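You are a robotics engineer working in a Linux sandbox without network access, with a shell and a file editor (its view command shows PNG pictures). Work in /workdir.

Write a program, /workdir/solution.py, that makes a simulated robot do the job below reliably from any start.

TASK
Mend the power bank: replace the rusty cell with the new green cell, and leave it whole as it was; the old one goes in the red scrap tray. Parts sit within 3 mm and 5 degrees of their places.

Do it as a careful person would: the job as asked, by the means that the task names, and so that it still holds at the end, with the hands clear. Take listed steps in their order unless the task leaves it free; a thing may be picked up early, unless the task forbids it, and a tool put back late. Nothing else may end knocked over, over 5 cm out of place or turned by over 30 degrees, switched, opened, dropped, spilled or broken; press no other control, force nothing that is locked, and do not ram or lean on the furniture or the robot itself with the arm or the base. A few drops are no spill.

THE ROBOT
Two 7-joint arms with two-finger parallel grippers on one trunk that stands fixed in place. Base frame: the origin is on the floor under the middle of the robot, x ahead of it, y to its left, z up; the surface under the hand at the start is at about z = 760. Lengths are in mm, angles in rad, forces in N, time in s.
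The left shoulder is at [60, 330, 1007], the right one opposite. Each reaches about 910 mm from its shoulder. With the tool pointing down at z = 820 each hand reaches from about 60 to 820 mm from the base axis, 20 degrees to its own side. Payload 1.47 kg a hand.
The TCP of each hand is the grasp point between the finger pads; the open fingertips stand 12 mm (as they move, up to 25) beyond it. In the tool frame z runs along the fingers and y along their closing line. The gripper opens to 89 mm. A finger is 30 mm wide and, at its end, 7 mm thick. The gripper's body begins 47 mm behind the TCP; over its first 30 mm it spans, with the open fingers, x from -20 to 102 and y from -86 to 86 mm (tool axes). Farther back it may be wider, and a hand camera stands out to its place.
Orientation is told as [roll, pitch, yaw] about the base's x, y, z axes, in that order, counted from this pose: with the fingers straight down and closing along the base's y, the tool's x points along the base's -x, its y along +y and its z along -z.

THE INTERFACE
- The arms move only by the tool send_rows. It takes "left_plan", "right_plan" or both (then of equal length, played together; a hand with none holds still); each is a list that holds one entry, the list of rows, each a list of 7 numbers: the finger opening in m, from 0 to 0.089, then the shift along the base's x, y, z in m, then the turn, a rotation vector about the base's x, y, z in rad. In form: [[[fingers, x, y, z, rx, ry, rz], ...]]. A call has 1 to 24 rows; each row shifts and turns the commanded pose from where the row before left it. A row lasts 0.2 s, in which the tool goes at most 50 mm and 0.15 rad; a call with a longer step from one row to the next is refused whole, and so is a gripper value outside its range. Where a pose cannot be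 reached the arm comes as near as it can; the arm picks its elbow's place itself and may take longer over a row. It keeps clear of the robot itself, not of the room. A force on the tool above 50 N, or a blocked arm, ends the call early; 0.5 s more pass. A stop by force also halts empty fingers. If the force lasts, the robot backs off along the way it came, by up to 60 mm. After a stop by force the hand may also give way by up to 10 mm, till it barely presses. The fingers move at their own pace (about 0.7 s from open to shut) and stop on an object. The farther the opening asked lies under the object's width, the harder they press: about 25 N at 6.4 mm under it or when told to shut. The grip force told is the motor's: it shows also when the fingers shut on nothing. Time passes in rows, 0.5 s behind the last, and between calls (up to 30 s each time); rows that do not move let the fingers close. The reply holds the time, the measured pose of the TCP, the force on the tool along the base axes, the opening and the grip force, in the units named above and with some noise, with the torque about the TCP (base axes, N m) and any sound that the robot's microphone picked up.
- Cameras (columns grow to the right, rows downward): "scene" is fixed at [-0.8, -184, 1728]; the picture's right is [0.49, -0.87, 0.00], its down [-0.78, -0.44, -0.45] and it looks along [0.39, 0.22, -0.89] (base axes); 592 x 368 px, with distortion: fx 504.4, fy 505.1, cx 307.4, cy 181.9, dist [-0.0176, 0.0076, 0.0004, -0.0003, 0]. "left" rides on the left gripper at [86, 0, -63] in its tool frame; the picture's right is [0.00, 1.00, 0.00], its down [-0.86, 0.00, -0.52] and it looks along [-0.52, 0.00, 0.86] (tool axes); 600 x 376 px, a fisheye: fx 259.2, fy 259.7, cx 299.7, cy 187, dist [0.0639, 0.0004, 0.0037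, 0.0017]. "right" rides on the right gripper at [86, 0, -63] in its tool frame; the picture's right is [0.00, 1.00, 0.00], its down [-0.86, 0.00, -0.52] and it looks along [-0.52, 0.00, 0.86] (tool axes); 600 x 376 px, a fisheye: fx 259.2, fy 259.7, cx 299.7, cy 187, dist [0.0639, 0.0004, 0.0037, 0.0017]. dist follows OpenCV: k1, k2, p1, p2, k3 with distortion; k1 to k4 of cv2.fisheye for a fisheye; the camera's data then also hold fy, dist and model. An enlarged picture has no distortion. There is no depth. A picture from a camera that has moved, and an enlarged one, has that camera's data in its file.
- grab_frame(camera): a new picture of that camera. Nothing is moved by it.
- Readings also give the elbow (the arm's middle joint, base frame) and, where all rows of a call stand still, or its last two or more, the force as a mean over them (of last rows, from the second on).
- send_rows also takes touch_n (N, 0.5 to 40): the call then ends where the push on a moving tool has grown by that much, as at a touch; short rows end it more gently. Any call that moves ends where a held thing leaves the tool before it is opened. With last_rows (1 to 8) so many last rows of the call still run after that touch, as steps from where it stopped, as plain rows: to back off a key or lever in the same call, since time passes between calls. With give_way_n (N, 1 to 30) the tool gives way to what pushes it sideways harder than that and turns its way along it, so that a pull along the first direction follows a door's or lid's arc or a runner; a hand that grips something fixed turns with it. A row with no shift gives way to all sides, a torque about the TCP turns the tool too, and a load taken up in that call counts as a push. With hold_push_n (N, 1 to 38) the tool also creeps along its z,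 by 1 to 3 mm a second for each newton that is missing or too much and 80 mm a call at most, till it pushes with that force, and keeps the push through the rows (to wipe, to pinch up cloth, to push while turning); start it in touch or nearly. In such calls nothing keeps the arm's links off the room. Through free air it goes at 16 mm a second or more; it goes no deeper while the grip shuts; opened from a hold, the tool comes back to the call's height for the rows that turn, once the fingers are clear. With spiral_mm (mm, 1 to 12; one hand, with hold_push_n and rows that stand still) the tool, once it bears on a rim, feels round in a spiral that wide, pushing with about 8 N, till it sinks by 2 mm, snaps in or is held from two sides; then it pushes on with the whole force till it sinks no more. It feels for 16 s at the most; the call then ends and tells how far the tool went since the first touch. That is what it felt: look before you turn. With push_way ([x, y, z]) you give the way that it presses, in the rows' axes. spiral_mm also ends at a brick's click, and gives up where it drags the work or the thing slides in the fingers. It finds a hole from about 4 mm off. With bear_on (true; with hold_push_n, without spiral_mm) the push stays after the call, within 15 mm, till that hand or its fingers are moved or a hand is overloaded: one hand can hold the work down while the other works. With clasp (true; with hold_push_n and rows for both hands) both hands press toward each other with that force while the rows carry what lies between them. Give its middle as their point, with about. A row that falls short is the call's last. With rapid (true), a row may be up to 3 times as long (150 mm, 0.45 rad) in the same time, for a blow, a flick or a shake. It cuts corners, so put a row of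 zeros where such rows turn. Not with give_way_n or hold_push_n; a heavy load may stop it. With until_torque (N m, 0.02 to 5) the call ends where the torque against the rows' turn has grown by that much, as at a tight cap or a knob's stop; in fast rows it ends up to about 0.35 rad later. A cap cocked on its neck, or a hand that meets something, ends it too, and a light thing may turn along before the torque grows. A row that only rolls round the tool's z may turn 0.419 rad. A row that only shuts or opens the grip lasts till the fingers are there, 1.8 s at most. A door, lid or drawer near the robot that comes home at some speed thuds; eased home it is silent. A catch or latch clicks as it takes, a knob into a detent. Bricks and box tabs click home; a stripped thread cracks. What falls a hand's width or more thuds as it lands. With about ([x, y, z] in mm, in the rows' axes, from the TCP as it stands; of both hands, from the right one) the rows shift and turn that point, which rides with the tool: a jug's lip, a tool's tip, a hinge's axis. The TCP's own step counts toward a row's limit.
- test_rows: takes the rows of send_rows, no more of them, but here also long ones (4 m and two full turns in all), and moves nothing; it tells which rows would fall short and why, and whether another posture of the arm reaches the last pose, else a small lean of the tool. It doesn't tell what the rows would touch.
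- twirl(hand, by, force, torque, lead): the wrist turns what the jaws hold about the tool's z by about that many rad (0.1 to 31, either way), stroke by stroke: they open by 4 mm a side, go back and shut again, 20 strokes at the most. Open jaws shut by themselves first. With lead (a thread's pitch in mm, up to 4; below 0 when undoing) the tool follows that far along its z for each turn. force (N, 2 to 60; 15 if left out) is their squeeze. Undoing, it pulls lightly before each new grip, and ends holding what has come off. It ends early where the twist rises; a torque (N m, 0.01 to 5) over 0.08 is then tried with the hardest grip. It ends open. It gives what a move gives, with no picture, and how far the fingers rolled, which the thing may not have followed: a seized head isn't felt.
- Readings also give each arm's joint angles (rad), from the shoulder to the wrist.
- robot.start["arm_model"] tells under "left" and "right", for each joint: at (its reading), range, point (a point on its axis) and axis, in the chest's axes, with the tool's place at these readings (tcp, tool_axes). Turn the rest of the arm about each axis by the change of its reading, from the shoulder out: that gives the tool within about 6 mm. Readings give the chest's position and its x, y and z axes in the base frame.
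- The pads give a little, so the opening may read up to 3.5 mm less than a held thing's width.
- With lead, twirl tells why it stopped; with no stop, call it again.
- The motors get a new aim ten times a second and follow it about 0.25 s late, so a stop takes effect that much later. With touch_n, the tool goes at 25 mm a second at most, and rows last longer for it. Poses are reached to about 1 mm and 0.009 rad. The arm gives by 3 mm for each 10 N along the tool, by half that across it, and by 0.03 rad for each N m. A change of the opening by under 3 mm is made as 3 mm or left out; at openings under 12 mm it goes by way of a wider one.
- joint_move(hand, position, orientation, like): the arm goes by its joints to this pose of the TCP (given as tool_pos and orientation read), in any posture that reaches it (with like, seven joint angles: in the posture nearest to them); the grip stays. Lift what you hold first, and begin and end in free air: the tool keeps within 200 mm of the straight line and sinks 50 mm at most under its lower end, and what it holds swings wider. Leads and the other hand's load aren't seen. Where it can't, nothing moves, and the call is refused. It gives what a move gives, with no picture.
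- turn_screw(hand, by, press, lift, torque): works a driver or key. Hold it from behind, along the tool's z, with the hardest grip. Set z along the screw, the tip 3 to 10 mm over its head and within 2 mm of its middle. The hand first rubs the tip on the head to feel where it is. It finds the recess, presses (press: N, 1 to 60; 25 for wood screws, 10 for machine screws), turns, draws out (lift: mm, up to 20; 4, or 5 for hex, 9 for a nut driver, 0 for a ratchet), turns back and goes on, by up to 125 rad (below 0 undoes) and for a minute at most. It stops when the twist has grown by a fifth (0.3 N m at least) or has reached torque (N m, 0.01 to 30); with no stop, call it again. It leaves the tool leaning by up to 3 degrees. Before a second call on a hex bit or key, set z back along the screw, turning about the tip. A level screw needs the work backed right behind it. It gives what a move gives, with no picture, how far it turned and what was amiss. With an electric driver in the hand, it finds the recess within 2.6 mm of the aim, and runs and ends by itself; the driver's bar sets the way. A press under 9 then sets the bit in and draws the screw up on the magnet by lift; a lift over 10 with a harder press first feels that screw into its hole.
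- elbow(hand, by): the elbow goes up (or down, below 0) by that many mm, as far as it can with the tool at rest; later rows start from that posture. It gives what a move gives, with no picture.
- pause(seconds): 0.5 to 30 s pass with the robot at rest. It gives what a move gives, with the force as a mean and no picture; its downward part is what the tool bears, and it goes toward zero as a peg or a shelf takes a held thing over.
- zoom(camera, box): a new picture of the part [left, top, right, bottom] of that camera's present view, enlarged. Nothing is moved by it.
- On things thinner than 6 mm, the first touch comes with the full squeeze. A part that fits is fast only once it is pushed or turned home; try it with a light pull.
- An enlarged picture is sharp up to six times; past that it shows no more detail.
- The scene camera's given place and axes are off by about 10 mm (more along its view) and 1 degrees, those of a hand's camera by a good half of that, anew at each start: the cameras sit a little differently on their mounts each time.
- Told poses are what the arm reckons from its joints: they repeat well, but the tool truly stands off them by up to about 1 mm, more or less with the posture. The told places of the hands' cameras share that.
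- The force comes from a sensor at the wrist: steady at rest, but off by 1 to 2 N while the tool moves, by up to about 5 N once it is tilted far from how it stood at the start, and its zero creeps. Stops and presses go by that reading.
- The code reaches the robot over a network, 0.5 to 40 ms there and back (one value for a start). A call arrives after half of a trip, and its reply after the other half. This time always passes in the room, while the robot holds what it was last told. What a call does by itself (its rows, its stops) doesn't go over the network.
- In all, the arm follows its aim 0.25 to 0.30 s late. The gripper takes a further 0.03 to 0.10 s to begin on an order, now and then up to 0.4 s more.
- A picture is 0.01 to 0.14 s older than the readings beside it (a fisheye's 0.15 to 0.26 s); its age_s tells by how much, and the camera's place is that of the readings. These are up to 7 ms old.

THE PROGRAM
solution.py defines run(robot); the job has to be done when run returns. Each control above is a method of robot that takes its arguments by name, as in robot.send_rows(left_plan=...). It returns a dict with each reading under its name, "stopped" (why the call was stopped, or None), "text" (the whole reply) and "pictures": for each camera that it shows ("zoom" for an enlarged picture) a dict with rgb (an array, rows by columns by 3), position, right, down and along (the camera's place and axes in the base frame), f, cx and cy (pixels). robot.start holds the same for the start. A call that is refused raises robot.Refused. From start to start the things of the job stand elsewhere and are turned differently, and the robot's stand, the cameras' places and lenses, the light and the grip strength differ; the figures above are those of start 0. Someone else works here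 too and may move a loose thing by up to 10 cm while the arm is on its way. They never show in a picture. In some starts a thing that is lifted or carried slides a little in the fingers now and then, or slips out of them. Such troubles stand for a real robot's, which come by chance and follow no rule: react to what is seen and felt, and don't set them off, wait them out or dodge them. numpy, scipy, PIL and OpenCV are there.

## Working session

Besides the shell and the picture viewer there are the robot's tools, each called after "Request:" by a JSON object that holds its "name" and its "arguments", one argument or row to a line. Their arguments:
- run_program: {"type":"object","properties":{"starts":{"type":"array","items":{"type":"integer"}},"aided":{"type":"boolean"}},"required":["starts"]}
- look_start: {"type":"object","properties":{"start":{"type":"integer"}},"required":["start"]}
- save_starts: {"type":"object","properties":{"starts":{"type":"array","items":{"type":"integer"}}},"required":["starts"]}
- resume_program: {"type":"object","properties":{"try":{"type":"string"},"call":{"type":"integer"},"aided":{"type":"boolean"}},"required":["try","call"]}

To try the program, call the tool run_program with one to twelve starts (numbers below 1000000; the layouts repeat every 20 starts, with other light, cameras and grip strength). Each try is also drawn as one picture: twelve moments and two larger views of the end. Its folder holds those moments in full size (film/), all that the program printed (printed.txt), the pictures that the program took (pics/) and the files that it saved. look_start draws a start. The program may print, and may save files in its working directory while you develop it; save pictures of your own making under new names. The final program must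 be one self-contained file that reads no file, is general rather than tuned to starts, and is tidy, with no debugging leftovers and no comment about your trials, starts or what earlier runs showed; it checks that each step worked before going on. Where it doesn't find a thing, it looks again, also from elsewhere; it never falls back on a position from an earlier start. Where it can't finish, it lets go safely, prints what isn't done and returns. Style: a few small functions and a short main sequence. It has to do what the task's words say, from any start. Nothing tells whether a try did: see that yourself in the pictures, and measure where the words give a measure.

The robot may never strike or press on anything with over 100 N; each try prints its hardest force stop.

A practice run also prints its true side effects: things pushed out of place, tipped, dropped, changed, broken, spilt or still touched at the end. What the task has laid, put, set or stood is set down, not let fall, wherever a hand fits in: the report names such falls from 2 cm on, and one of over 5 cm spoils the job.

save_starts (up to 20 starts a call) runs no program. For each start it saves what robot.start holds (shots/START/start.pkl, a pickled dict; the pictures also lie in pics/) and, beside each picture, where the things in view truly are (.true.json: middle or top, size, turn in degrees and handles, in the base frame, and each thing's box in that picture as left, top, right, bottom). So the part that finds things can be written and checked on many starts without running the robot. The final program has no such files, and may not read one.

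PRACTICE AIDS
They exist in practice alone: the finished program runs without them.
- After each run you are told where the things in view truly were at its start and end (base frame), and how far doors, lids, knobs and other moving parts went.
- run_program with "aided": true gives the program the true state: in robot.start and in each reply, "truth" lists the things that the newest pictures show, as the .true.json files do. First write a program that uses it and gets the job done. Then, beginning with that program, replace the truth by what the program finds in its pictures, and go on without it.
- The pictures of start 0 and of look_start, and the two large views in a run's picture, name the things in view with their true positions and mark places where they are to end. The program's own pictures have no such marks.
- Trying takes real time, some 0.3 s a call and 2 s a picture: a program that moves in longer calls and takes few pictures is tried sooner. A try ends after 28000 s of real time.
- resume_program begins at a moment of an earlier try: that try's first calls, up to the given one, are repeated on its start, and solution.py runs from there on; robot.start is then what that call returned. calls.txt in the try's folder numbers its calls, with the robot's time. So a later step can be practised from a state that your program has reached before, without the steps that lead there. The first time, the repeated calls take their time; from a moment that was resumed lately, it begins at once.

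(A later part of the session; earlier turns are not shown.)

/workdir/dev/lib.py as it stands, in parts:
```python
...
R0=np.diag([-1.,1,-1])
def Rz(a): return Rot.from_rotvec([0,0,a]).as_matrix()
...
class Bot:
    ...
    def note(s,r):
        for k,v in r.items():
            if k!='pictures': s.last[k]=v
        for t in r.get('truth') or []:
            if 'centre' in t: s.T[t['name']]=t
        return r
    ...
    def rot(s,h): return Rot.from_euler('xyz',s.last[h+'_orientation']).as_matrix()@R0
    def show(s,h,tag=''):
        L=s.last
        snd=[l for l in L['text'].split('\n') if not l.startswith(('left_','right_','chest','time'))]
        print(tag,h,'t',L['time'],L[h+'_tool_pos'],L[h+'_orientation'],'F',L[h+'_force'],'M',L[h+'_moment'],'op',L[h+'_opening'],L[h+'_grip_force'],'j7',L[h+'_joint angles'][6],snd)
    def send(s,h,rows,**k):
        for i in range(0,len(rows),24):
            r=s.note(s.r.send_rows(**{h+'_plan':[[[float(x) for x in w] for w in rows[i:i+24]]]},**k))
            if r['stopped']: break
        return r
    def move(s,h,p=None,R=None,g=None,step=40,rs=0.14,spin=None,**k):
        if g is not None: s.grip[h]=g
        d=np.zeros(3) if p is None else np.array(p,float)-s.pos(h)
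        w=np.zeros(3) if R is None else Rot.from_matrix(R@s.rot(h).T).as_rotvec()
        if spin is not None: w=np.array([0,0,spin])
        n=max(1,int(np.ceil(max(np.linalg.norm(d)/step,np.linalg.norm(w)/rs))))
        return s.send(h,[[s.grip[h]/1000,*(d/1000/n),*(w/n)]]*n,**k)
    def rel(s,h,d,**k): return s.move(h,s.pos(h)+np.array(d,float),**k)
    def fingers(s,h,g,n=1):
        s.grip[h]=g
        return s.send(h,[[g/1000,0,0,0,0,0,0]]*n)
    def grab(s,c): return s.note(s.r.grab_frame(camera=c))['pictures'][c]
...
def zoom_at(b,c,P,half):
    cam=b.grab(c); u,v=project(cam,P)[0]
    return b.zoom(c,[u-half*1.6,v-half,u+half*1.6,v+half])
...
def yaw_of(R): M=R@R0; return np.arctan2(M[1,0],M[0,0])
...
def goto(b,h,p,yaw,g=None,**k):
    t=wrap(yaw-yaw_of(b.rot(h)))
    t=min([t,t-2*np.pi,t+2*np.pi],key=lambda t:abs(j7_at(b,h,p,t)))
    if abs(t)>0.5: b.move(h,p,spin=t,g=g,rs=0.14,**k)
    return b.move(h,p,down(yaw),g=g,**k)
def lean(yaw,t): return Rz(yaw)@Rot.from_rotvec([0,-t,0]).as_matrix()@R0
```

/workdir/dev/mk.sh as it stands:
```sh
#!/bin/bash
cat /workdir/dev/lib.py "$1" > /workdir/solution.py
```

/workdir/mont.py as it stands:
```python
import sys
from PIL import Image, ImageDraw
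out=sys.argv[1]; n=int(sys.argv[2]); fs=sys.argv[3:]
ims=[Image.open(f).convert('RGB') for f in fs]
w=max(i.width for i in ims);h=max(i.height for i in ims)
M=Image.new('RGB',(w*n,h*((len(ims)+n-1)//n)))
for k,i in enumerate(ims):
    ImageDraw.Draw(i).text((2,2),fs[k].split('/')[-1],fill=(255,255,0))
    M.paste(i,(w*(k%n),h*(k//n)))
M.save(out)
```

Request:
{"name": "run_program", "arguments": {
  "starts": [2],
  "aided": true
}}

```text
start 2: the program ran to its end; ended at 71 s after 54 calls; force stops 0; side effects: none; picture: runs/005_start2/film.png
truly, at the start (base frame, mm): power bank case middle [462.0, -157.0, 773.0], turned -93.0 degrees; green cell middle [572.0, -263.0, 769.0], turned -76.0 degrees; power bank lid middle [462.0, -157.0, 780.0], turned -93.0 degrees; red scrap tray top [414.0, 172.0, 764.0], turned -78.0 degrees; cell rest middle [457.0, -8.0, 766.0], turned -98.0 degrees; red scrap tray middle [414.0, 172.0, 772.0], turned -78.0 degrees; leaflet middle [604.0, 190.0, 893.0], turned -90.0 degrees; suction cup middle [750.0, -160.0, 781.0], turned 90.0 degrees
truly, at the end (base frame, mm): power bank case middle [462.0, -157.0, 773.0], turned -93.0 degrees; green cell middle [572.0, -263.0, 769.0], turned -76.0 degrees; power bank lid middle [462.0, -157.0, 780.0], turned -93.0 degrees; red scrap tray top [414.0, 172.0, 764.0], turned -78.0 degrees; cell rest middle [457.0, -8.0, 766.0], turned -98.0 degrees; suction cup middle [750.0, -160.0, 781.0], turned 90.0 degrees; red scrap tray middle [414.0, 172.0, 772.0], turned -78.0 degrees; leaflet middle [604.0, 190.0, 893.0], turned -90.0 degrees
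urn about the tool's z of: [2.094, -4.712]", "stopped in row 9 (right hand): the force on the tool changed by as much as was asked; the commanded pose now lies on the row's line, as far along as the tool got"]
touch 18 right t 40.9 [462.7, -307.1, 785.4] [-0.001, 0.003, 1.525] F [-0.1, -0.3, 0.2] M [0.07, -0.03, 0.0] op 17.9 0.0 j7 1.609 ["right joints allow a turn about the tool's z of: [2.094, -4.712]", "stopped in row 9 (right hand): the force on the tool changed by as much as was asked; the commanded pose now lies on the row's line, as far along as the tool got"]
touch 0 right t 45.9 [462.1, -306.1, 784.6] [-0.003, 0.003, 1.527] F [0.1, -0.1, 0.5] M [0.02, 0.0, -0.01] op 0.0 23.2 j7 1.611 ["right joints allow a turn about the tool's z of: [2.094, -4.712]", "stopped in row 9 (right hand): the force on the tool changed by as much as was asked; the commanded pose now lies on the row's line, as far along as the tool got"]
grip right t 51.5 [461.2, -157.8, 800.1] [-0.005, 0.003, 1.525] F [-0.2, 0.0, 0.1] M [0.01, -0.05, 0.0] op 57.9 21.4 j7 1.993 ["right joints allow a turn about the tool's z of: [1.047, -5.236]"]
grip0 right t 52.6 [461.2, -157.8, 800.1] [-0.005, 0.003, 1.525] F [-0.2, -0.1, 0.1] M [0.02, -0.02, 0.0] op 57.9 27.9 j7 1.993 ["right joints allow a turn about the tool's z of: [1.047, -5.236]"]
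grip right t 55.9 [462.6, -157.2, 795.6] [-0.005, 0.003, 1.525] F [-0.1, -0.2, 0.0] M [0.02, 0.0, 0.0] op 57.9 22.0 j7 1.99 ["right joints allow a turn about the tool's z of: [1.745, -5.236]"]
grip0 right t 57.0 [462.6, -157.2, 795.7] [-0.005, 0.003, 1.525] F [-0.5, 0.0, 0.1] M [-0.01, -0.06, 0.0] op 57.9 27.9 j7 1.99 ["right joints allow a turn about the tool's z of: [1.745, -5.236]"]
grip right t 60.5 [461.5, -156.2, 790.0] [-0.007, 0.004, 1.525] F [0.2, -0.2, -0.3] M [0.02, 0.0, -0.01] op 57.9 21.9 j7 1.991 ["right joints allow a turn about the tool's z of: [1.745, -5.236]"]
grip0 right t 61.6 [461.5, -156.2, 790.0] [-0.007, 0.004, 1.525] F [0.0, -0.2, -0.1] M [0.01, 0.0, 0.0] op 57.9 27.0 j7 1.991 ["right joints allow a turn about the tool's z of: [1.745, -5.236]"]
grip right t 64.6 [462.0, -157.2, 785.0] [-0.006, 0.003, 1.525] F [0.3, -0.3, 0.1] M [0.03, 0.04, -0.01] op 57.9 21.7 j7 1.984 ["right joints allow a turn about the tool's z of: [1.745, -5.76]"]
grip0 right t 65.8 [462.0, -157.2, 785.0] [-0.006, 0.003, 1.525] F [0.1, -0.2, -0.1] M [0.02, 0.02, -0.01] op 57.9 27.5 j7 1.984 ["right joints allow a turn about the tool's z of: [1.745, -5.76]"]
```

```bash
cd /workdir; sed -i "s/if not l.startswith(('left_','right_','chest','time'))\]/if not l.startswith(('left_','right_','chest','time','left joints allow','right joints allow'))]/" dev/lib.py; grep touch runs/005_start2/printed.txt | cut -c1-130; python3 mont.py pics/m.png 2 $(ls runs/005_start2/pics/*.png | tail -2)
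```

```text
touch 88 right t 14.9 [461.6, -306.5, 772.2] [0.0, 0.003, 1.525] F [-0.1, 0.2, 0.2] M [-0.02, -0.02, 0.0] op 88.8 0.2 j7 1.587 ["r
touch 70 right t 20.8 [462.2, -305.9, 779.0] [-0.001, 0.003, 1.525] F [-0.1, -0.1, 0.4] M [0.01, -0.03, 0.01] op 70.1 0.1 j7 1.6 [
touch 58 right t 26.4 [462.2, -306.2, 781.6] [-0.001, 0.003, 1.525] F [0.0, 0.0, 0.5] M [0.01, 0.02, -0.01] op 57.9 0.1 j7 1.606 [
touch 45 right t 31.6 [462.0, -306.1, 783.5] [-0.001, 0.003, 1.525] F [0.0, -0.2, 0.5] M [0.04, 0.03, -0.01] op 44.8 0.3 j7 1.609 
touch 30 right t 36.2 [462.7, -307.1, 785.1] [-0.001, 0.003, 1.525] F [-0.1, 0.0, 0.1] M [0.02, -0.01, 0.0] op 30.1 0.1 j7 1.609 [
touch 18 right t 40.9 [462.7, -307.1, 785.4] [-0.001, 0.003, 1.525] F [-0.1, -0.3, 0.2] M [0.07, -0.03, 0.0] op 17.9 0.0 j7 1.609 
touch 0 right t 45.9 [462.1, -306.1, 784.6] [-0.003, 0.003, 1.527] F [0.1, -0.1, 0.5] M [0.02, 0.0, -0.01] op 0.0 23.2 j7 1.611 ["
```

View /workdir/pics/m.png

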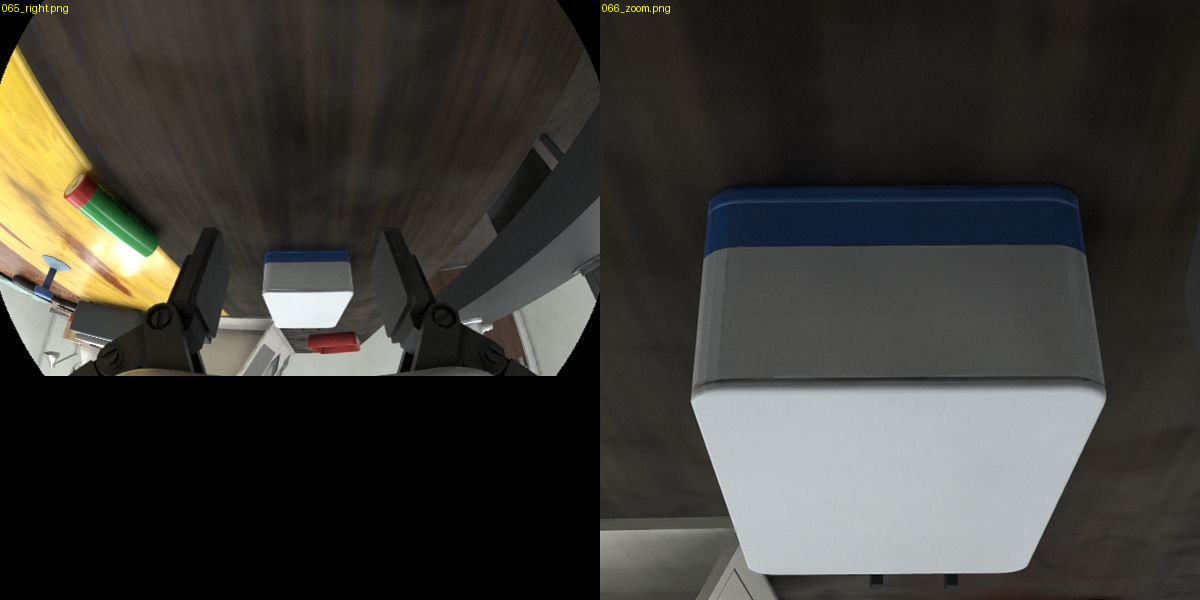

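```bash
cd /workdir; cat > dev/e3.py <<'E'
def run(robot):
    b=Bot(robot); A,B='right','left'
    c=b.T['power bank case']; C=np.array(c['centre']); C[2]=760; yaw=np.radians(c['yaw'])%np.pi
    u=np.array([np.cos(yaw),np.sin(yaw),0]); Z=np.array([0,0,1.])
    tb=0.1; ta=0.4
    goto(b,A,C-150*u+190*Z,yaw,g=75); b.show(A)
    goto(b,B,C+60*u+300*Z-[50,0,0],yaw+np.pi,g=75); b.show(B)
    Rb=lean(yaw+np.pi,tb)
    tipB=C+38*u+Z*(0.7+15*np.sin(tb))
    pB=tipB-21.4*Rb[:,2]
    b.move(B,pB+60*Z,Rb); b.show(B)
    b.move(B,pB,Rb,step=10); b.show(B)
    b.fingers(B,52,2); b.show(B)
    Ra=lean(yaw,ta)
    for off in (-40,-30,-20,-10,0):
        tipA=C+off*u+Z*(11.5+15*np.sin(ta))
        pA=tipA-21.4*Ra[:,2]
        if off==-40: b.move(A,pA-60*Ra[:,2],Ra)
        b.move(A,pA,Ra,step=10,touch_n=5); b.show(A,str(off))
    b.grab('scene'); b.grab(A); b.grab(B); zoom_at(b,'scene',C+20*Z,30)
E
dev/mk.sh dev/e3.py
```

```text
(no output)
```

Request:
{"name": "run_program", "arguments": {
  "starts": [2],
  "aided": true
}}

```text
start 2: the program ran to its end; ended at 31 s after 20 calls; force stops 0; side effects: bank case is still touched; bank lid is still touched; picture: runs/006_start2/film.png
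truly, at the start (base frame, mm): power bank case middle [462.0, -157.0, 773.0], turned -93.0 degrees; green cell middle [572.0, -263.0, 769.0], turned -76.0 degrees; power bank lid middle [462.0, -157.0, 780.0], turned -93.0 degrees; red scrap tray top [414.0, 172.0, 764.0], turned -78.0 degrees; cell rest middle [457.0, -8.0, 766.0], turned -98.0 degrees; red scrap tray middle [414.0, 172.0, 772.0], turned -78.0 degrees; leaflet middle [604.0, 190.0, 893.0], turned -90.0 degrees; suction cup middle [750.0, -160.0, 781.0], turned 90.0 degrees
truly, at the end (base frame, mm): power bank case middle [463.0, -154.0, 775.0], turned -93.0 degrees; green cell middle [572.0, -263.0, 769.0], turned -76.0 degrees; power bank lid middle [463.0, -154.0, 782.0], turned -93.0 degrees; red scrap tray top [414.0, 172.0, 764.0], turned -78.0 degrees; cell rest middle [457.0, -8.0, 766.0], turned -98.0 degrees; suction cup middle [750.0, -160.0, 781.0], turned 90.0 degrees; red scrap tray middle [414.0, 172.0, 772.0], turned -78.0 degrees; leaflet middle [604.0, 190.0, 893.0], turned -90.0 degrees; warming plate middle [785.0, 100.0, 794.0], turned 90.0 degrees
 right t 8.9 [454.2, -306.9, 950.0] [0.006, 0.0, 1.52] F [-0.1, -0.2, 0.0] M [0.02, -0.02, 0.0] op 74.9 0.1 j7 1.754 []
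 left t 17.5 [414.4, -96.5, 1060.5] [-0.002, -0.002, -1.623] F [0.1, 0.0, -0.1] M [0.0, 0.02, 0.0] op 74.9 0.0 j7 2.417 []
 left t 19.4 [464.5, -117.0, 842.6] [0.002, -0.094, -1.629] F [0.1, 0.1, -0.5] M [-0.02, 0.02, 0.0] op 74.9 0.1 j7 2.316 []
 left t 21.1 [463.5, -117.1, 783.4] [0.005, -0.101, -1.622] F [0.1, 0.2, 0.1] M [-0.03, 0.01, 0.0] op 74.9 0.1 j7 2.318 []
 left t 23.0 [463.9, -116.9, 783.6] [-0.002, -0.105, -1.62] F [0.0, 0.1, -0.3] M [-0.02, 0.01, 0.0] op 57.9 16.6 j7 2.311 []
-40 right t 27.3 [459.4, -205.7, 796.7] [-0.002, -0.405, 1.518] F [-0.2, -0.2, 0.2] M [0.01, -0.03, -0.01] op 74.9 0.0 j7 1.093 []
-30 right t 28.3 [459.5, -195.0, 796.8] [0.003, -0.394, 1.515] F [0.2, -0.6, 0.2] M [0.07, 0.04, 0.02] op 74.9 0.2 j7 1.138 []
-20 right t 29.2 [460.8, -185.3, 798.1] [-0.002, -0.407, 1.525] F [0.2, -0.4, 0.6] M [0.02, 0.03, 0.01] op 74.9 0.1 j7 1.117 []
-10 right t 30.1 [461.4, -176.8, 797.1] [0.003, -0.403, 1.513] F [0.1, -3.8, 0.1] M [0.34, 0.0, 0.04] op 74.9 0.1 j7 1.147 []
0 right t 31.3 [461.1, -172.9, 797.4] [0.005, -0.412, 1.513] F [1.0, -2.2, 0.4] M [0.22, 0.11, 0.04] op 74.9 0.0 j7 1.138 ["stopped in row 2 (right hand): the force on the tool changed by as much as was asked (hand on the other arm); the commanded pose now lies on the row's line, as far along as the tool got"]
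```

```bash
cd /workdir; cat runs/006_start2/calls.txt | tr '\n' ';'; python3 mont.py pics/m.png 2 $(ls runs/006_start2/pics/*.png | tail -4)
```

```text
1 5.4 s send_rows;2 8.1 s send_rows;3 8.9 s send_rows;4 14.2 s send_rows;5 16.8 s send_rows;6 17.5 s send_rows;7 19.4 s send_rows;8 21.1 s send_rows;9 23.0 s send_rows;10 24.4 s send_rows;11 27.3 s send_rows;12 28.3 s send_rows;13 29.2 s send_rows;14 30.1 s send_rows;15 31.3 s send_rows;16 31.3 s grab_frame;17 31.4 s grab_frame;18 31.4 s grab_frame;19 31.4 s grab_frame;20 31.4 s zoom;
```

View /workdir/pics/m.png

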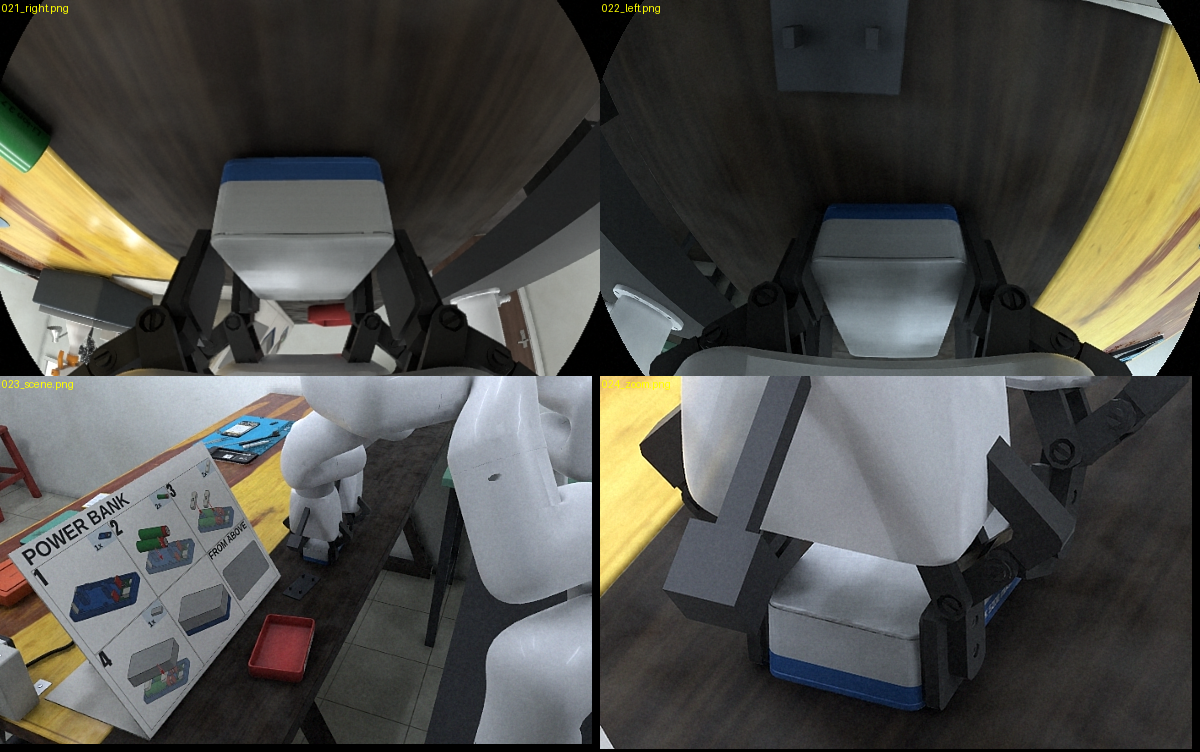

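```bash
cd /workdir; cat > dev/e4.py <<'E'
def run(robot):
    b=Bot(robot); A,B='right','left'
    b.grip[B]=52
    b.fingers(A,0,2); b.show(A); b.show(B)
    for i in range(10):
        b.send(A,[[0,0,0,0.002,0,0,0]]+[[0]*7]*3); b.show(A,'pull'); b.show(B,'    ')
    b.grab('scene'); b.grab(A); b.grab(B); zoom_at(b,'scene',np.array([462,-157,780.]),30)
    print(b.T['power bank case'],b.T['power bank lid'])
E
dev/mk.sh dev/e4.py
```

```text
(no output)
```

Request:
{"name": "resume_program", "arguments": {
  "try": "006_start2",
  "call": 13,
  "aided": true
}}

```text
start 2: the program ran to its end; ended at 45 s after 16 calls; force stops 0; side effects: bank case is still touched; bank lid is still touched; picture: runs/007_start2/film.png
truly, at the start (base frame, mm): power bank case middle [462.0, -157.0, 773.0], turned -93.0 degrees; green cell middle [572.0, -263.0, 769.0], turned -76.0 degrees; power bank lid middle [462.0, -157.0, 780.0], turned -93.0 degrees; red scrap tray top [414.0, 172.0, 764.0], turned -78.0 degrees; cell rest middle [457.0, -8.0, 766.0], turned -98.0 degrees; red scrap tray middle [414.0, 172.0, 772.0], turned -78.0 degrees; leaflet middle [604.0, 190.0, 893.0], turned -90.0 degrees; suction cup middle [750.0, -160.0, 781.0], turned 90.0 degrees
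truly, at the end (base frame, mm): power bank case middle [462.0, -159.0, 786.0], turned -93.0 degrees; green cell middle [572.0, -263.0, 769.0], turned -76.0 degrees; power bank lid middle [462.0, -158.0, 793.0], turned -93.0 degrees; red scrap tray top [414.0, 172.0, 764.0], turned -78.0 degrees; cell rest middle [457.0, -8.0, 766.0], turned -98.0 degrees; suction cup middle [750.0, -160.0, 781.0], turned 90.0 degrees; red scrap tray middle [414.0, 172.0, 772.0], turned -78.0 degrees; leaflet middle [604.0, 190.0, 893.0], turned -90.0 degrees; warming plate middle [785.0, 100.0, 794.0], turned 90.0 degrees
.14 []
     left t 34.0 [464.2, -117.2, 785.6] [-0.002, -0.11, -1.62] F [1.0, 1.7, 3.4] M [-0.11, 0.07, 0.03] op 57.9 16.4 j7 2.307 []
pull right t 35.3 [460.6, -185.3, 801.6] [0.0, -0.396, 1.525] F [-1.0, -1.8, -6.0] M [-0.35, -0.03, -0.01] op 57.9 27.6 j7 1.148 []
     left t 35.3 [464.9, -117.4, 786.4] [0.0, -0.11, -1.618] F [1.0, 1.7, 4.6] M [-0.08, 0.07, 0.04] op 57.9 16.9 j7 2.309 []
pull right t 36.7 [460.4, -185.6, 803.0] [0.0, -0.393, 1.526] F [-0.5, -2.4, -7.8] M [-0.44, -0.04, -0.05] op 57.9 28.2 j7 1.161 []
     left t 36.7 [464.7, -117.7, 787.7] [0.0, -0.11, -1.62] F [0.5, 2.1, 6.2] M [-0.09, 0.07, 0.02] op 57.9 16.3 j7 2.309 []
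pull right t 38.0 [460.6, -185.7, 804.4] [0.0, -0.389, 1.524] F [0.0, -2.6, -9.3] M [-0.51, -0.04, -0.07] op 57.9 26.9 j7 1.169 []
     left t 38.0 [464.7, -118.1, 788.7] [0.0, -0.11, -1.62] F [0.0, 2.2, 7.5] M [-0.06, 0.06, 0.02] op 57.9 16.6 j7 2.309 []
pull right t 39.4 [461.2, -185.6, 806.7] [0.0, -0.387, 1.525] F [-0.2, -2.2, -10.1] M [-0.6, 0.02, -0.02] op 57.9 27.8 j7 1.183 []
     left t 39.4 [465.2, -118.3, 789.2] [0.002, -0.112, -1.62] F [0.6, 2.0, 8.3] M [-0.04, 0.08, 0.02] op 57.9 16.3 j7 2.309 []
pull right t 40.7 [461.0, -185.0, 808.4] [0.002, -0.388, 1.523] F [0.3, -2.7, -10.4] M [-0.6, 0.03, -0.05] op 57.9 27.7 j7 1.194 []
     left t 40.7 [465.0, -118.3, 789.5] [0.003, -0.112, -1.62] F [-0.2, 2.4, 8.9] M [-0.08, 0.03, 0.02] op 57.9 16.2 j7 2.309 []
pull right t 42.1 [461.0, -185.1, 810.1] [0.002, -0.388, 1.523] F [0.1, -2.5, -10.6] M [-0.55, 0.02, -0.08] op 57.9 28.0 j7 1.199 []
     left t 42.1 [465.0, -118.9, 790.0] [0.003, -0.114, -1.62] F [0.0, 1.9, 8.9] M [-0.11, 0.03, 0.04] op 57.9 16.2 j7 2.309 []
pull right t 43.4 [461.0, -185.3, 812.2] [0.002, -0.388, 1.523] F [0.0, -1.6, -11.3] M [-0.57, 0.02, -0.1] op 57.9 27.7 j7 1.206 []
     left t 43.4 [465.0, -119.5, 790.7] [0.004, -0.115, -1.62] F [0.0, 1.3, 9.3] M [-0.12, 0.02, 0.05] op 57.9 16.8 j7 2.309 []
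pull right t 44.8 [461.1, -185.0, 814.1] [0.002, -0.388, 1.522] F [0.2, -0.9, -11.7] M [-0.62, 0.04, -0.1] op 57.9 28.2 j7 1.215 []
     left t 44.8 [465.2, -119.9, 791.2] [0.005, -0.115, -1.62] F [-0.2, 0.7, 9.9] M [-0.11, -0.01, 0.07] op 57.9 16.3 j7 2.309 []
{'name': 'power bank case', 'centre': [462.0, -159.0, 786.0], 'size': [112.0, 58.0, 26.0], 'yaw': -93.0, 'tilt': 7, 'foot_top_z': [767.0, 806.0]} {'name': 'power bank lid', 'centre': [462.0, -158.0, 793.0], 'size': [112.0, 58.0, 21.0], 'yaw': -93.0, 'tilt': 7, 'foot_top_z': [777.0, 810.0]}
```

```bash
cd /workdir; cat > dev/e5.py <<'E'
def run(robot):
    b=Bot(robot); A,B='right','left'
    c=b.T['power bank case']; C=np.array(c['centre']); C[2]=760; yaw=np.radians(c['yaw'])%np.pi
    u=np.array([np.cos(yaw),np.sin(yaw),0]); Z=np.array([0,0,1.])
    goto(b,A,C+5*u+190*Z,yaw,g=75); b.show(A)
    b.move(A,C+5*u+Z*(13+21.4)); b.fingers(A,0); b.show(A)
    H=110
    b.rel(A,H*Z,step=15); b.show(A)
    goto(b,B,[400,60,1060],yaw+np.pi,g=75); b.show(B)
    Rb=lean(yaw+np.pi,np.pi/2)
    Rb=Rb@Rz(np.pi)
    Rb=lean(yaw,-np.pi/2)
    pB=C+14*u+Z*(H+8.5-15)
    r=b.note(robot.joint_move(hand=B,position=list(pB+110*u),orientation=list(Rot.from_matrix(Rb@R0).as_euler('xyz')))); b.show(B); print(r['left_joint angles'],r['left_elbow'])
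    b.move(B,pB+90*u,Rb); b.show(B); b.grab(B)
    b.move(B,pB,Rb,step=10,touch_n=4); b.show(B)
    b.fingers(B,0,2); b.show(B); b.show(A)
    b.grab('scene'); b.grab(A); b.grab(B); zoom_at(b,'scene',C+(20+H)*Z,30)
    for i in range(16):
        b.send(A,[[0,0,0,0.002,0,0,0]]+[[0]*7]*3); b.show(A,'pull'); b.show(B,'    ')
    b.grab('scene'); b.grab(A); b.grab(B); zoom_at(b,'scene',C+(20+H)*Z,30)
    print(b.T)
E
dev/mk.sh dev/e5.py
```

```text
(no output)
```

Request:
{"name": "run_program", "arguments": {
  "starts": [2],
  "aided": true
}}

```text
start 2: the program ran to its end; ended at 57 s after 40 calls; force stops 0; side effects: bank case is still touched; bank lid is still touched; picture: runs/008_start2/film.png
truly, at the start (base frame, mm): power bank case middle [462.0, -157.0, 773.0], turned -93.0 degrees; green cell middle [572.0, -263.0, 769.0], turned -76.0 degrees; power bank lid middle [462.0, -157.0, 780.0], turned -93.0 degrees; red scrap tray top [414.0, 172.0, 764.0], turned -78.0 degrees; cell rest middle [457.0, -8.0, 766.0], turned -98.0 degrees; red scrap tray middle [414.0, 172.0, 772.0], turned -78.0 degrees; leaflet middle [604.0, 190.0, 893.0], turned -90.0 degrees; suction cup middle [750.0, -160.0, 781.0], turned 90.0 degrees
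truly, at the end (base frame, mm): power bank case middle [461.0, -158.0, 883.0], turned -93.0 degrees; green cell middle [572.0, -263.0, 769.0], turned -76.0 degrees; green cell middle [475.0, -144.0, 881.0], turned -93.0 degrees; cell clip middle [462.0, -122.0, 894.0], turned -93.0 degrees; power bank lid middle [462.0, -157.0, 923.0], turned -93.0 degrees; rusty cell middle [446.0, -142.0, 882.0], turned -93.0 degrees; red scrap tray top [414.0, 172.0, 764.0], turned -78.0 degrees; cell rest middle [457.0, -8.0, 766.0], turned -98.0 degrees; suction cup middle [750.0, -160.0, 781.0], turned 90.0 degrees; red scrap tray middle [414.0, 172.0, 772.0], turned -78.0 degrees; leaflet middle [604.0, 190.0, 893.0], turned -90.0 degrees; warming plate middle [785.0, 100.0, 794.0], turned 90.0 degrees
 j7 2.066 []
     left t 53.1 [462.3, -143.1, 863.4] [-0.916, 1.569, 0.602] F [1.1, 0.6, -1.4] M [0.0, 0.0, -0.16] op 58.4 27.2 j7 -2.606 []
pull right t 54.4 [462.1, -152.2, 933.3] [-0.005, 0.003, 1.518] F [-0.2, 0.0, -0.8] M [0.0, -0.02, -0.01] op 57.9 27.4 j7 2.068 []
     left t 54.4 [462.3, -143.1, 863.3] [-0.906, 1.569, 0.612] F [1.2, 0.7, -1.3] M [0.02, 0.0, -0.17] op 58.4 26.8 j7 -2.606 []
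pull right t 55.8 [462.2, -152.0, 934.9] [-0.005, 0.003, 1.518] F [-0.4, -0.2, -0.3] M [0.02, -0.06, -0.01] op 57.9 27.7 j7 2.068 []
     left t 55.8 [462.3, -143.1, 863.4] [-0.915, 1.569, 0.604] F [1.2, 0.5, -1.2] M [0.02, 0.0, -0.19] op 58.4 27.4 j7 -2.606 []
pull right t 57.1 [462.2, -152.3, 936.9] [-0.005, 0.003, 1.518] F [0.1, -0.1, -0.1] M [0.01, 0.02, -0.01] op 57.9 27.8 j7 2.068 []
     left t 57.1 [462.3, -143.1, 863.4] [-0.906, 1.569, 0.612] F [1.1, 0.6, -1.3] M [0.02, 0.01, -0.18] op 58.4 27.3 j7 -2.606 []
{'power bank case': {'name': 'power bank case', 'centre': [461.0, -158.0, 883.0], 'size': [112.0, 58.0, 26.0], 'yaw': -93.0, 'tilt': 0, 'foot_top_z': [869.0, 896.0]}, 'green cell': {'name': 'green cell', 'centre': [475.0, -144.0, 881.0], 'size': [64.0, 18.0, 18.0], 'yaw': -93.0, 'tilt': 3, 'foot_top_z': [872.0, 891.0]}, 'power bank lid': {'name': 'power bank lid', 'centre': [462.0, -157.0, 923.0], 'size': [112.0, 58.0, 21.0], 'yaw': -93.0, 'tilt': 0, 'foot_top_z': [913.0, 934.0]}, 'cell rest': {'name': 'cell rest', 'centre': [457.0, -8.0, 766.0], 'size': [84.0, 40.0, 12.0], 'yaw': -98.0, 'tilt': 0, 'foot_top_z': [760.0, 772.0]}, 'red scrap tray': {'name': 'red scrap tray', 'centre': [414.0, 172.0, 772.0], 'size': [130.0, 85.0, 24.0], 'yaw': -78.0, 'tilt': 0, 'foot_top_z': [760.0, 784.0]}, 'leaflet': {'name': 'leaflet', 'centre': [604.0, 190.0, 893.0], 'size': [420.0, 193.0, 265.0], 'yaw': -90.0, 'tilt': 0, 'foot_top_z': [760.0, 1025.0]}, 'suction cup': {'name': 'suction cup', 'centre': [750.0, -160.0, 781.0], 'size': [38.0, 38.0, 42.0], 'yaw': 90.0, 'tilt': 0, 'foot_top_z': [760.0, 802.0]}, 'warming plate': {'name': 'warming plate', 'centre': [785.0, 100.0, 794.0], 'size': [230.0, 136.0, 68.0], 'yaw': 90.0, 'tilt': 0, 'foot_top_z': [760.0, 828.0]}, 'cell clip':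 {'name': 'cell clip', 'centre': [462.0, -122.0, 894.0], 'size': [12.0, 49.0, 6.0], 'yaw': -93.0, 'tilt': 0, 'foot_top_z': [891.0, 897.0]}, 'rusty cell': {'name': 'rusty cell', 'centre': [446.0, -142.0, 882.0], 'size': [64.0, 18.0, 18.0], 'yaw': -93.0, 'tilt': 3, 'foot_top_z': [872.0, 891.0]}}
```

```bash
cd /workdir; head -34 runs/008_start2/printed.txt | cut -c1-190; cat runs/008_start2/calls.txt | tr '\n' ';'; python3 mont.py pics/m.png 3 $(ls runs/008_start2/pics/*.png | tail -9)
```

```text
 right t 9.0 [462.0, -152.1, 950.1] [-0.001, 0.005, 1.518] F [0.0, -0.3, 0.0] M [0.03, 0.0, 0.01] op 74.9 0.1 j7 2.068 []
 right t 12.0 [462.2, -152.1, 793.9] [0.0, 0.005, 1.518] F [-0.3, 0.4, -0.1] M [-0.05, -0.02, 0.0] op 57.9 27.8 j7 1.951 []
 right t 14.1 [462.1, -152.5, 904.6] [0.0, 0.005, 1.516] F [0.0, 0.0, -2.0] M [0.0, 0.0, -0.02] op 57.9 28.5 j7 2.054 []
 left t 22.8 [399.4, 60.4, 1060.1] [-0.005, 0.005, -1.628] F [-0.1, -0.2, 0.0] M [0.03, -0.01, 0.0] op 74.9 0.0 j7 2.133 []
<frozen runpy>:88: UserWarning: Gimbal lock detected. Setting third angle to zero since it is not possible to uniquely determine all angles.
 left t 28.9 [468.4, -33.3, 863.6] [1.808, 1.571, -2.958] F [1.1, 0.8, 0.2] M [0.03, 0.01, -0.16] op 74.9 0.0 j7 -2.665 []
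[0.876, 0.707, -0.632, 2.18, 2.014, 1.806, -2.665] [226.0, 179.0, 1202.1]
 left t 29.6 [467.6, -53.0, 863.5] [1.81, 1.569, -2.955] F [1.3, 0.8, 0.4] M [0.04, 0.0, -0.19] op 74.9 0.1 j7 -2.653 []
 left t 33.8 [462.0, -143.0, 862.7] [1.721, 1.569, -3.046] F [1.1, 0.7, 0.0] M [-0.01, 0.01, -0.16] op 74.9 0.1 j7 -2.601 []
 left t 35.5 [463.1, -142.6, 863.9] [-1.047, 1.565, 0.473] F [3.6, 1.1, 0.8] M [0.06, -0.06, -0.17] op 58.4 27.9 j7 -2.608 []
 right t 35.5 [461.7, -152.3, 904.2] [0.0, 0.005, 1.518] F [-2.7, -0.2, -2.3] M [-0.09, 0.15, 0.02] op 57.9 28.2 j7 2.053 []
pull right t 36.9 [462.0, -152.4, 905.3] [0.0, 0.007, 1.518] F [-2.3, -0.6, -4.7] M [-0.15, 0.16, 0.02] op 57.9 27.8 j7 2.054 []
     left t 36.9 [463.2, -142.4, 864.9] [-1.351, 1.565, 0.169] F [3.6, 1.5, 2.9] M [0.03, -0.04, -0.18] op 58.4 27.6 j7 -2.606 []
pull right t 38.3 [461.3, -153.0, 907.1] [-0.002, 0.009, 1.518] F [-1.8, -2.0, -6.5] M [0.01, 0.07, 0.0] op 57.9 27.8 j7 2.059 []
     left t 38.3 [462.7, -143.3, 866.6] [-1.738, 1.564, -0.218] F [2.6, 2.5, 4.6] M [-0.16, 0.02, -0.13] op 58.4 27.3 j7 -2.608 []
pull right t 39.6 [462.5, -152.5, 911.5] [-0.005, 0.001, 1.518] F [-0.6, 0.2, -0.3] M [0.0, -0.04, -0.02] op 57.9 27.7 j7 2.058 ['heard: pop']
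     left t 39.6 [462.0, -143.5, 863.3] [-0.824, 1.571, 0.693] F [1.3, 0.3, -1.3] M [0.03, 0.01, -0.13] op 58.4 27.2 j7 -2.606 ['heard: pop']
pull right t 41.0 [462.1, -151.6, 912.9] [-0.005, 0.003, 1.518] F [0.1, 0.1, -0.5] M [-0.01, 0.01, 0.0] op 57.9 27.9 j7 2.059 []
     left t 41.0 [462.3, -143.1, 863.3] [-0.901, 1.568, 0.618] F [1.1, 0.6, -1.1] M [0.03, 0.0, -0.17] op 58.4 27.5 j7 -2.606 []
pull right t 42.3 [462.3, -151.8, 914.7] [-0.005, 0.003, 1.518] F [0.1, 0.2, -0.5] M [-0.04, 0.02, 0.0] op 57.9 27.9 j7 2.061 []
     left t 42.3 [462.3, -143.1, 863.4] [-0.909, 1.569, 0.611] F [1.2, 0.6, -1.3] M [0.0, 0.0, -0.18] op 58.4 27.2 j7 -2.606 []
pull right t 43.7 [462.3, -151.8, 916.6] [-0.005, 0.003, 1.518] F [-0.1, 0.2, -0.6] M [-0.03, -0.01, -0.01] op 57.9 27.8 j7 2.061 []
     left t 43.7 [462.3, -143.1, 863.3] [-0.904, 1.569, 0.616] F [1.0, 0.6, -1.3] M [0.01, 0.01, -0.15] op 58.4 27.1 j7 -2.606 []
pull right t 45.0 [462.1, -151.9, 919.2] [-0.005, 0.003, 1.518] F [-0.1, 0.1, -0.5] M [-0.02, -0.01, -0.01] op 57.9 27.3 j7 2.063 []
     left t 45.0 [462.3, -143.1, 863.4] [-0.915, 1.569, 0.604] F [0.9, 0.6, -1.4] M [-0.01, 0.0, -0.14] op 58.4 27.2 j7 -2.606 []
pull right t 46.4 [462.1, -152.0, 921.2] [-0.005, 0.003, 1.518] F [0.0, 0.3, -0.4] M [-0.04, 0.0, -0.01] op 57.9 27.7 j7 2.063 []
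     left t 46.4 [462.3, -143.1, 863.4] [-0.911, 1.569, 0.607] F [1.0, 0.6, -1.4] M [-0.01, 0.0, -0.16] op 58.4 27.6 j7 -2.606 []
pull right t 47.7 [462.2, -151.9, 923.0] [-0.005, 0.003, 1.518] F [-0.3, 0.0, -0.5] M [0.0, -0.05, -0.02] op 57.9 27.6 j7 2.065 []
     left t 47.7 [462.3, -143.1, 863.4] [-0.908, 1.569, 0.611] F [1.1, 0.7, -1.3] M [0.02, 0.0, -0.16] op 58.4 27.4 j7 -2.606 []
pull right t 49.0 [462.2, -151.8, 925.0] [-0.005, 0.003, 1.518] F [-0.3, 0.1, -0.3] M [-0.01, -0.04, -0.01] op 57.9 27.4 j7 2.065 []
     left t 49.0 [462.3, -143.1, 863.4] [-0.908, 1.569, 0.611] F [1.0, 0.7, -1.3] M [0.02, 0.0, -0.16] op 58.4 27.7 j7 -2.606 []
pull right t 50.4 [462.1, -151.8, 927.1] [-0.005, 0.003, 1.518] F [-0.5, 0.0, -0.4] M [-0.01, -0.07, -0.01] op 57.9 27.6 j7 2.065 []
     left t 50.4 [462.3, -143.1, 863.3] [-0.906, 1.569, 0.612] F [0.9, 0.6, -1.4] M [0.0, 0.0, -0.15] op 58.4 27.0 j7 -2.606 []
pull right t 51.7 [462.2, -151.9, 928.7] [-0.005, 0.003, 1.518] F [-0.3, -0.2, -0.5] M [0.03, -0.04, -0.01] op 57.9 27.5 j7 2.066 []
1 5.4 s send_rows;2 8.2 s send_rows;3 9.0 s send_rows;4 10.3 s send_rows;5 12.0 s send_rows;6 14.1 s send_rows;7 19.5 s send_rows;8 22.0 s send_rows;9 22.8 s send_rows;10 28.9 s joint_move;11 29.6 s send_rows;12 29.6 s grab_frame;13 33.8 s send_rows;14 35.5 s send_rows;15 35.5 s grab_frame;16 35.5 s grab_frame;17 35.5 s grab_frame;18 35.5 s grab_frame;19 35.6 s zoom;20 36.9 s send_rows;21 38.3 s send_rows;22 39.6 s send_rows;23 41.0 s send_rows;24 42.3 s send_rows;25 43.7 s send_rows;26 45.0 s send_rows;27 46.4 s send_rows;28 47.7 s send_rows;29 49.0 s send_rows;30 50.4 s send_rows;31 51.7 s send_rows;32 53.1 s send_rows;33 54.4 s send_rows;34 55.8 s send_rows;35 57.1 s send_rows;36 57.1 s grab_frame;37 57.2 s grab_frame;38 57.2 s grab_frame;39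 57.2 s grab_frame;40 57.2 s zoom;
```

View /workdir/pics/m.png

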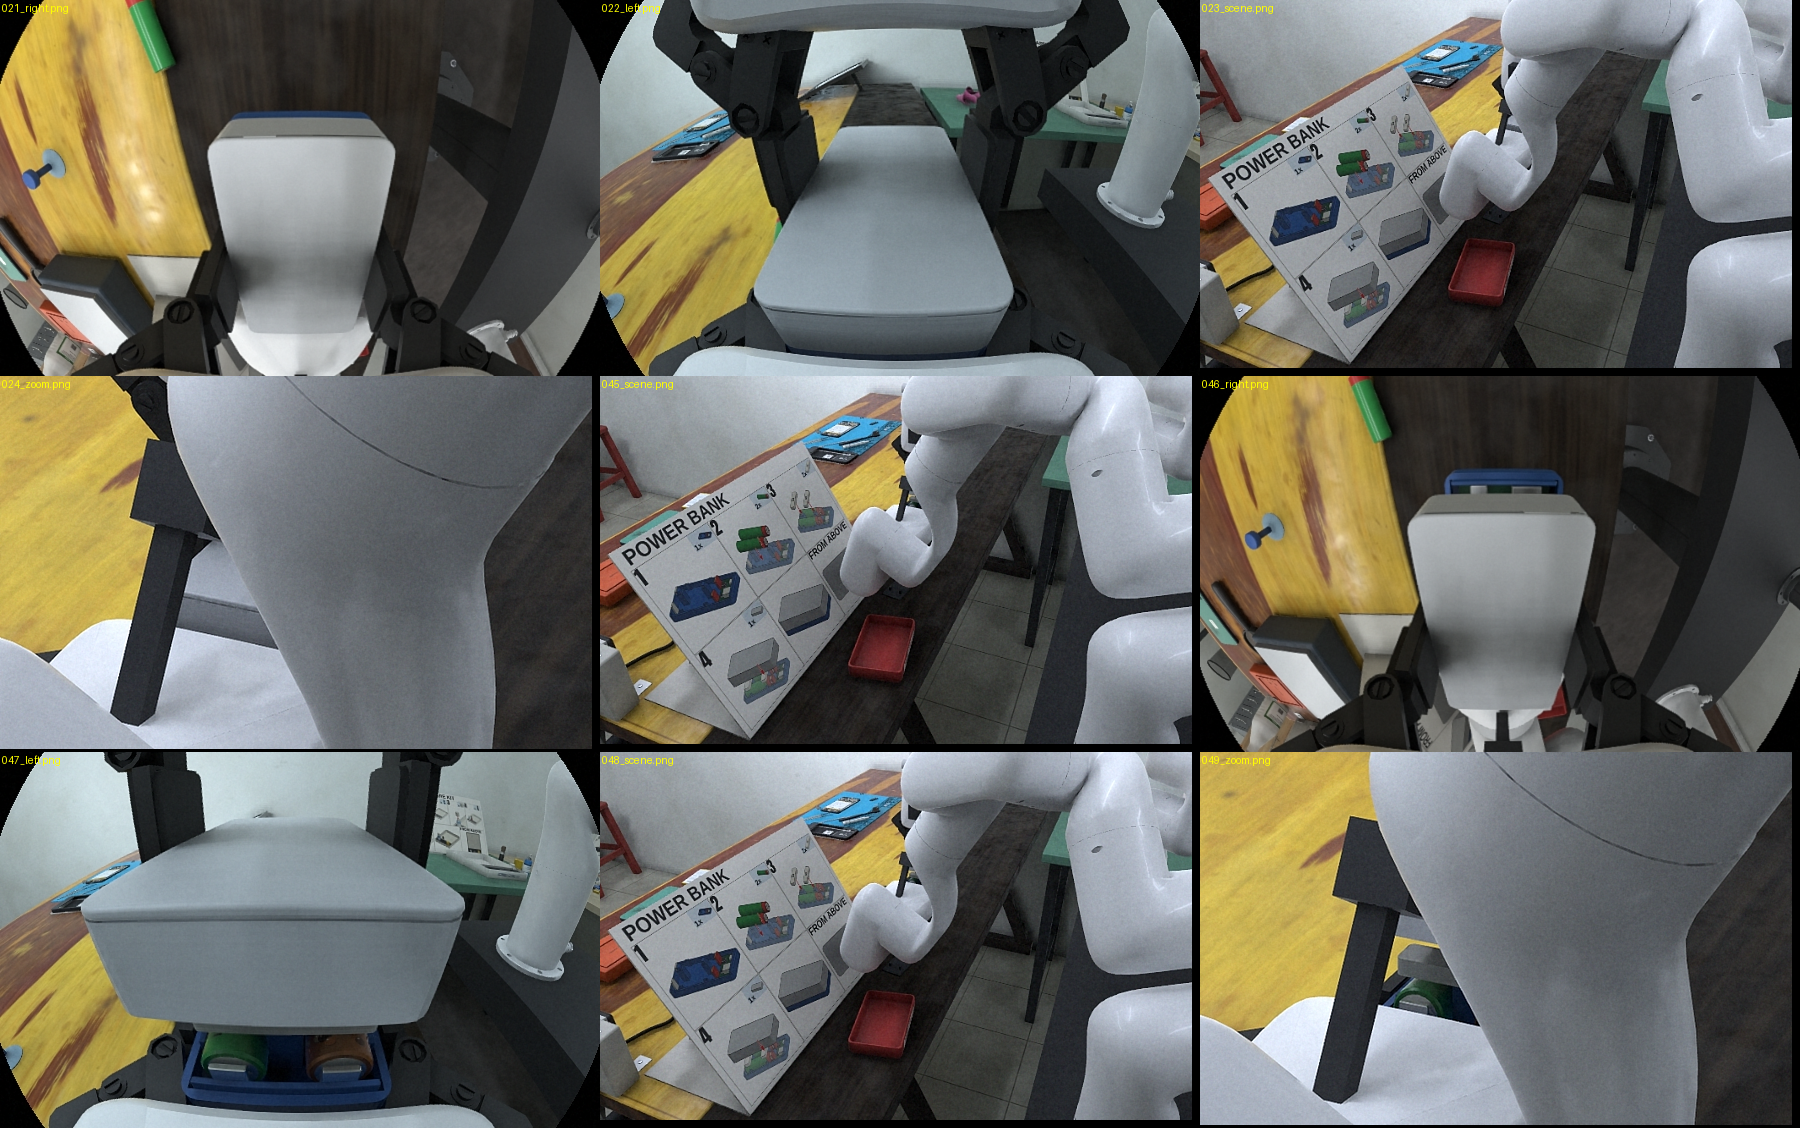

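```bash
cd /workdir; cat > dev/e6.py <<'E'
def run(robot):
    b=Bot(robot); A,B='right','left'
    b.grip[A]=b.grip[B]=0
    R=b.rot(A); yaw=yaw_of(R); u=np.array([np.cos(yaw),np.sin(yaw),0]); v=np.array([-u[1],u[0],0]); Z=np.array([0,0,1.])
    b.move(A,[462,-330,940]); b.move(A,[462,-330,795]); b.rel(A,[0,0,-20],step=2,touch_n=2); b.show(A)
    b.fingers(A,75); b.move(A,[462,-330,960])
    C=np.array([461,-158,883.])
    def truth():
        for t in b.last['truth']:
            if 'cell' in t['name'] or 'bank' in t['name']:
                if 'centre' in t: print({k:x for k,x in t.items() if k!='box'})
    b.move(A,C+Z*75-u*20); b.grab(A); truth(); zoom_at(b,A,C,70)
    b.move(A,C+Z*50-u*20); b.grab(A); zoom_at(b,A,C-30*u,40);  zoom_at(b,A,C+20*u,40)
    b.grab(B); zoom_at(b,B,C,90)
E
dev/mk.sh dev/e6.py
```

```text
(no output)
```

Request:
{"name": "resume_program", "arguments": {
  "try": "008_start2",
  "call": 35,
  "aided": true
}}

```text
start 2: the program ran to its end; ended at 67 s after 18 calls; force stops 0; side effects: bank case is still touched; picture: runs/009_start2/film.png
truly, at the start (base frame, mm): power bank case middle [462.0, -157.0, 773.0], turned -93.0 degrees; green cell middle [572.0, -263.0, 769.0], turned -76.0 degrees; power bank lid middle [462.0, -157.0, 780.0], turned -93.0 degrees; red scrap tray top [414.0, 172.0, 764.0], turned -78.0 degrees; cell rest middle [457.0, -8.0, 766.0], turned -98.0 degrees; red scrap tray middle [414.0, 172.0, 772.0], turned -78.0 degrees; leaflet middle [604.0, 190.0, 893.0], turned -90.0 degrees; suction cup middle [750.0, -160.0, 781.0], turned 90.0 degrees
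truly, at the end (base frame, mm): power bank case middle [461.0, -158.0, 882.0], turned -93.0 degrees; green cell middle [572.0, -263.0, 769.0], turned -76.0 degrees; green cell middle [475.0, -144.0, 881.0], turned -93.0 degrees; cell clip middle [462.0, -122.0, 894.0], turned -93.0 degrees; cell clip middle [460.0, -164.0, 894.0], turned -93.0 degrees; power bank lid middle [462.0, -335.0, 770.0], turned -93.0 degrees; rusty cell middle [446.0, -142.0, 881.0], turned -93.0 degrees; red scrap tray top [414.0, 172.0, 764.0], turned -78.0 degrees; cell rest middle [457.0, -8.0, 766.0], turned -98.0 degrees; suction cup middle [750.0, -160.0, 781.0], turned 90.0 degrees; red scrap tray middle [414.0, 172.0, 772.0], turned -78.0 degrees; leaflet middle [604.0, 190.0, 893.0], turned -90.0 degrees; warming plate middle [785.0, 100.0, 794.0], turned 90.0 degrees
 right t 62.1 [462.0, -330.0, 784.2] [-0.004, 0.0, 1.519] F [0.1, -0.2, 0.9] M [0.07, 0.05, 0.0] op 57.9 27.6 j7 1.501 ["stopped in row 8 (right hand): the force on the tool changed by as much as was asked; the commanded pose now lies on the row's line, as far along as the tool got"]
{'name': 'power bank case', 'centre': [461.0, -158.0, 883.0], 'size': [112.0, 58.0, 26.0], 'yaw': -93.0, 'tilt': 0, 'foot_top_z': [869.0, 896.0]}
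{'name': 'green cell', 'centre': [572.0, -263.0, 769.0], 'size': [64.0, 18.0, 18.0], 'yaw': -76.0, 'tilt': 36, 'foot_top_z': [756.0, 782.0]}
{'name': 'green cell', 'centre': [475.0, -144.0, 881.0], 'size': [64.0, 18.0, 18.0], 'yaw': -93.0, 'tilt': 3, 'foot_top_z': [872.0, 891.0]}
{'name': 'cell clip', 'centre': [462.0, -122.0, 894.0], 'size': [12.0, 49.0, 6.0], 'yaw': -93.0, 'tilt': 0, 'foot_top_z': [891.0, 897.0]}
{'name': 'cell clip', 'centre': [460.0, -164.0, 894.0], 'size': [12.0, 49.0, 6.0], 'yaw': -93.0, 'tilt': 0, 'foot_top_z': [891.0, 897.0]}
{'name': 'power bank lid', 'centre': [462.0, -335.0, 770.0], 'size': [112.0, 58.0, 21.0], 'yaw': -93.0, 'tilt': 0, 'foot_top_z': [760.0, 781.0]}
{'name': 'rusty cell', 'centre': [446.0, -142.0, 881.0], 'size': [64.0, 18.0, 18.0], 'yaw': -93.0, 'tilt': 3, 'foot_top_z': [872.0, 891.0]}
{'name': 'cell rest', 'centre': [457.0, -8.0, 766.0], 'size': [84.0, 40.0, 12.0], 'yaw': -98.0, 'tilt': 0, 'foot_top_z': [760.0, 772.0]}
```

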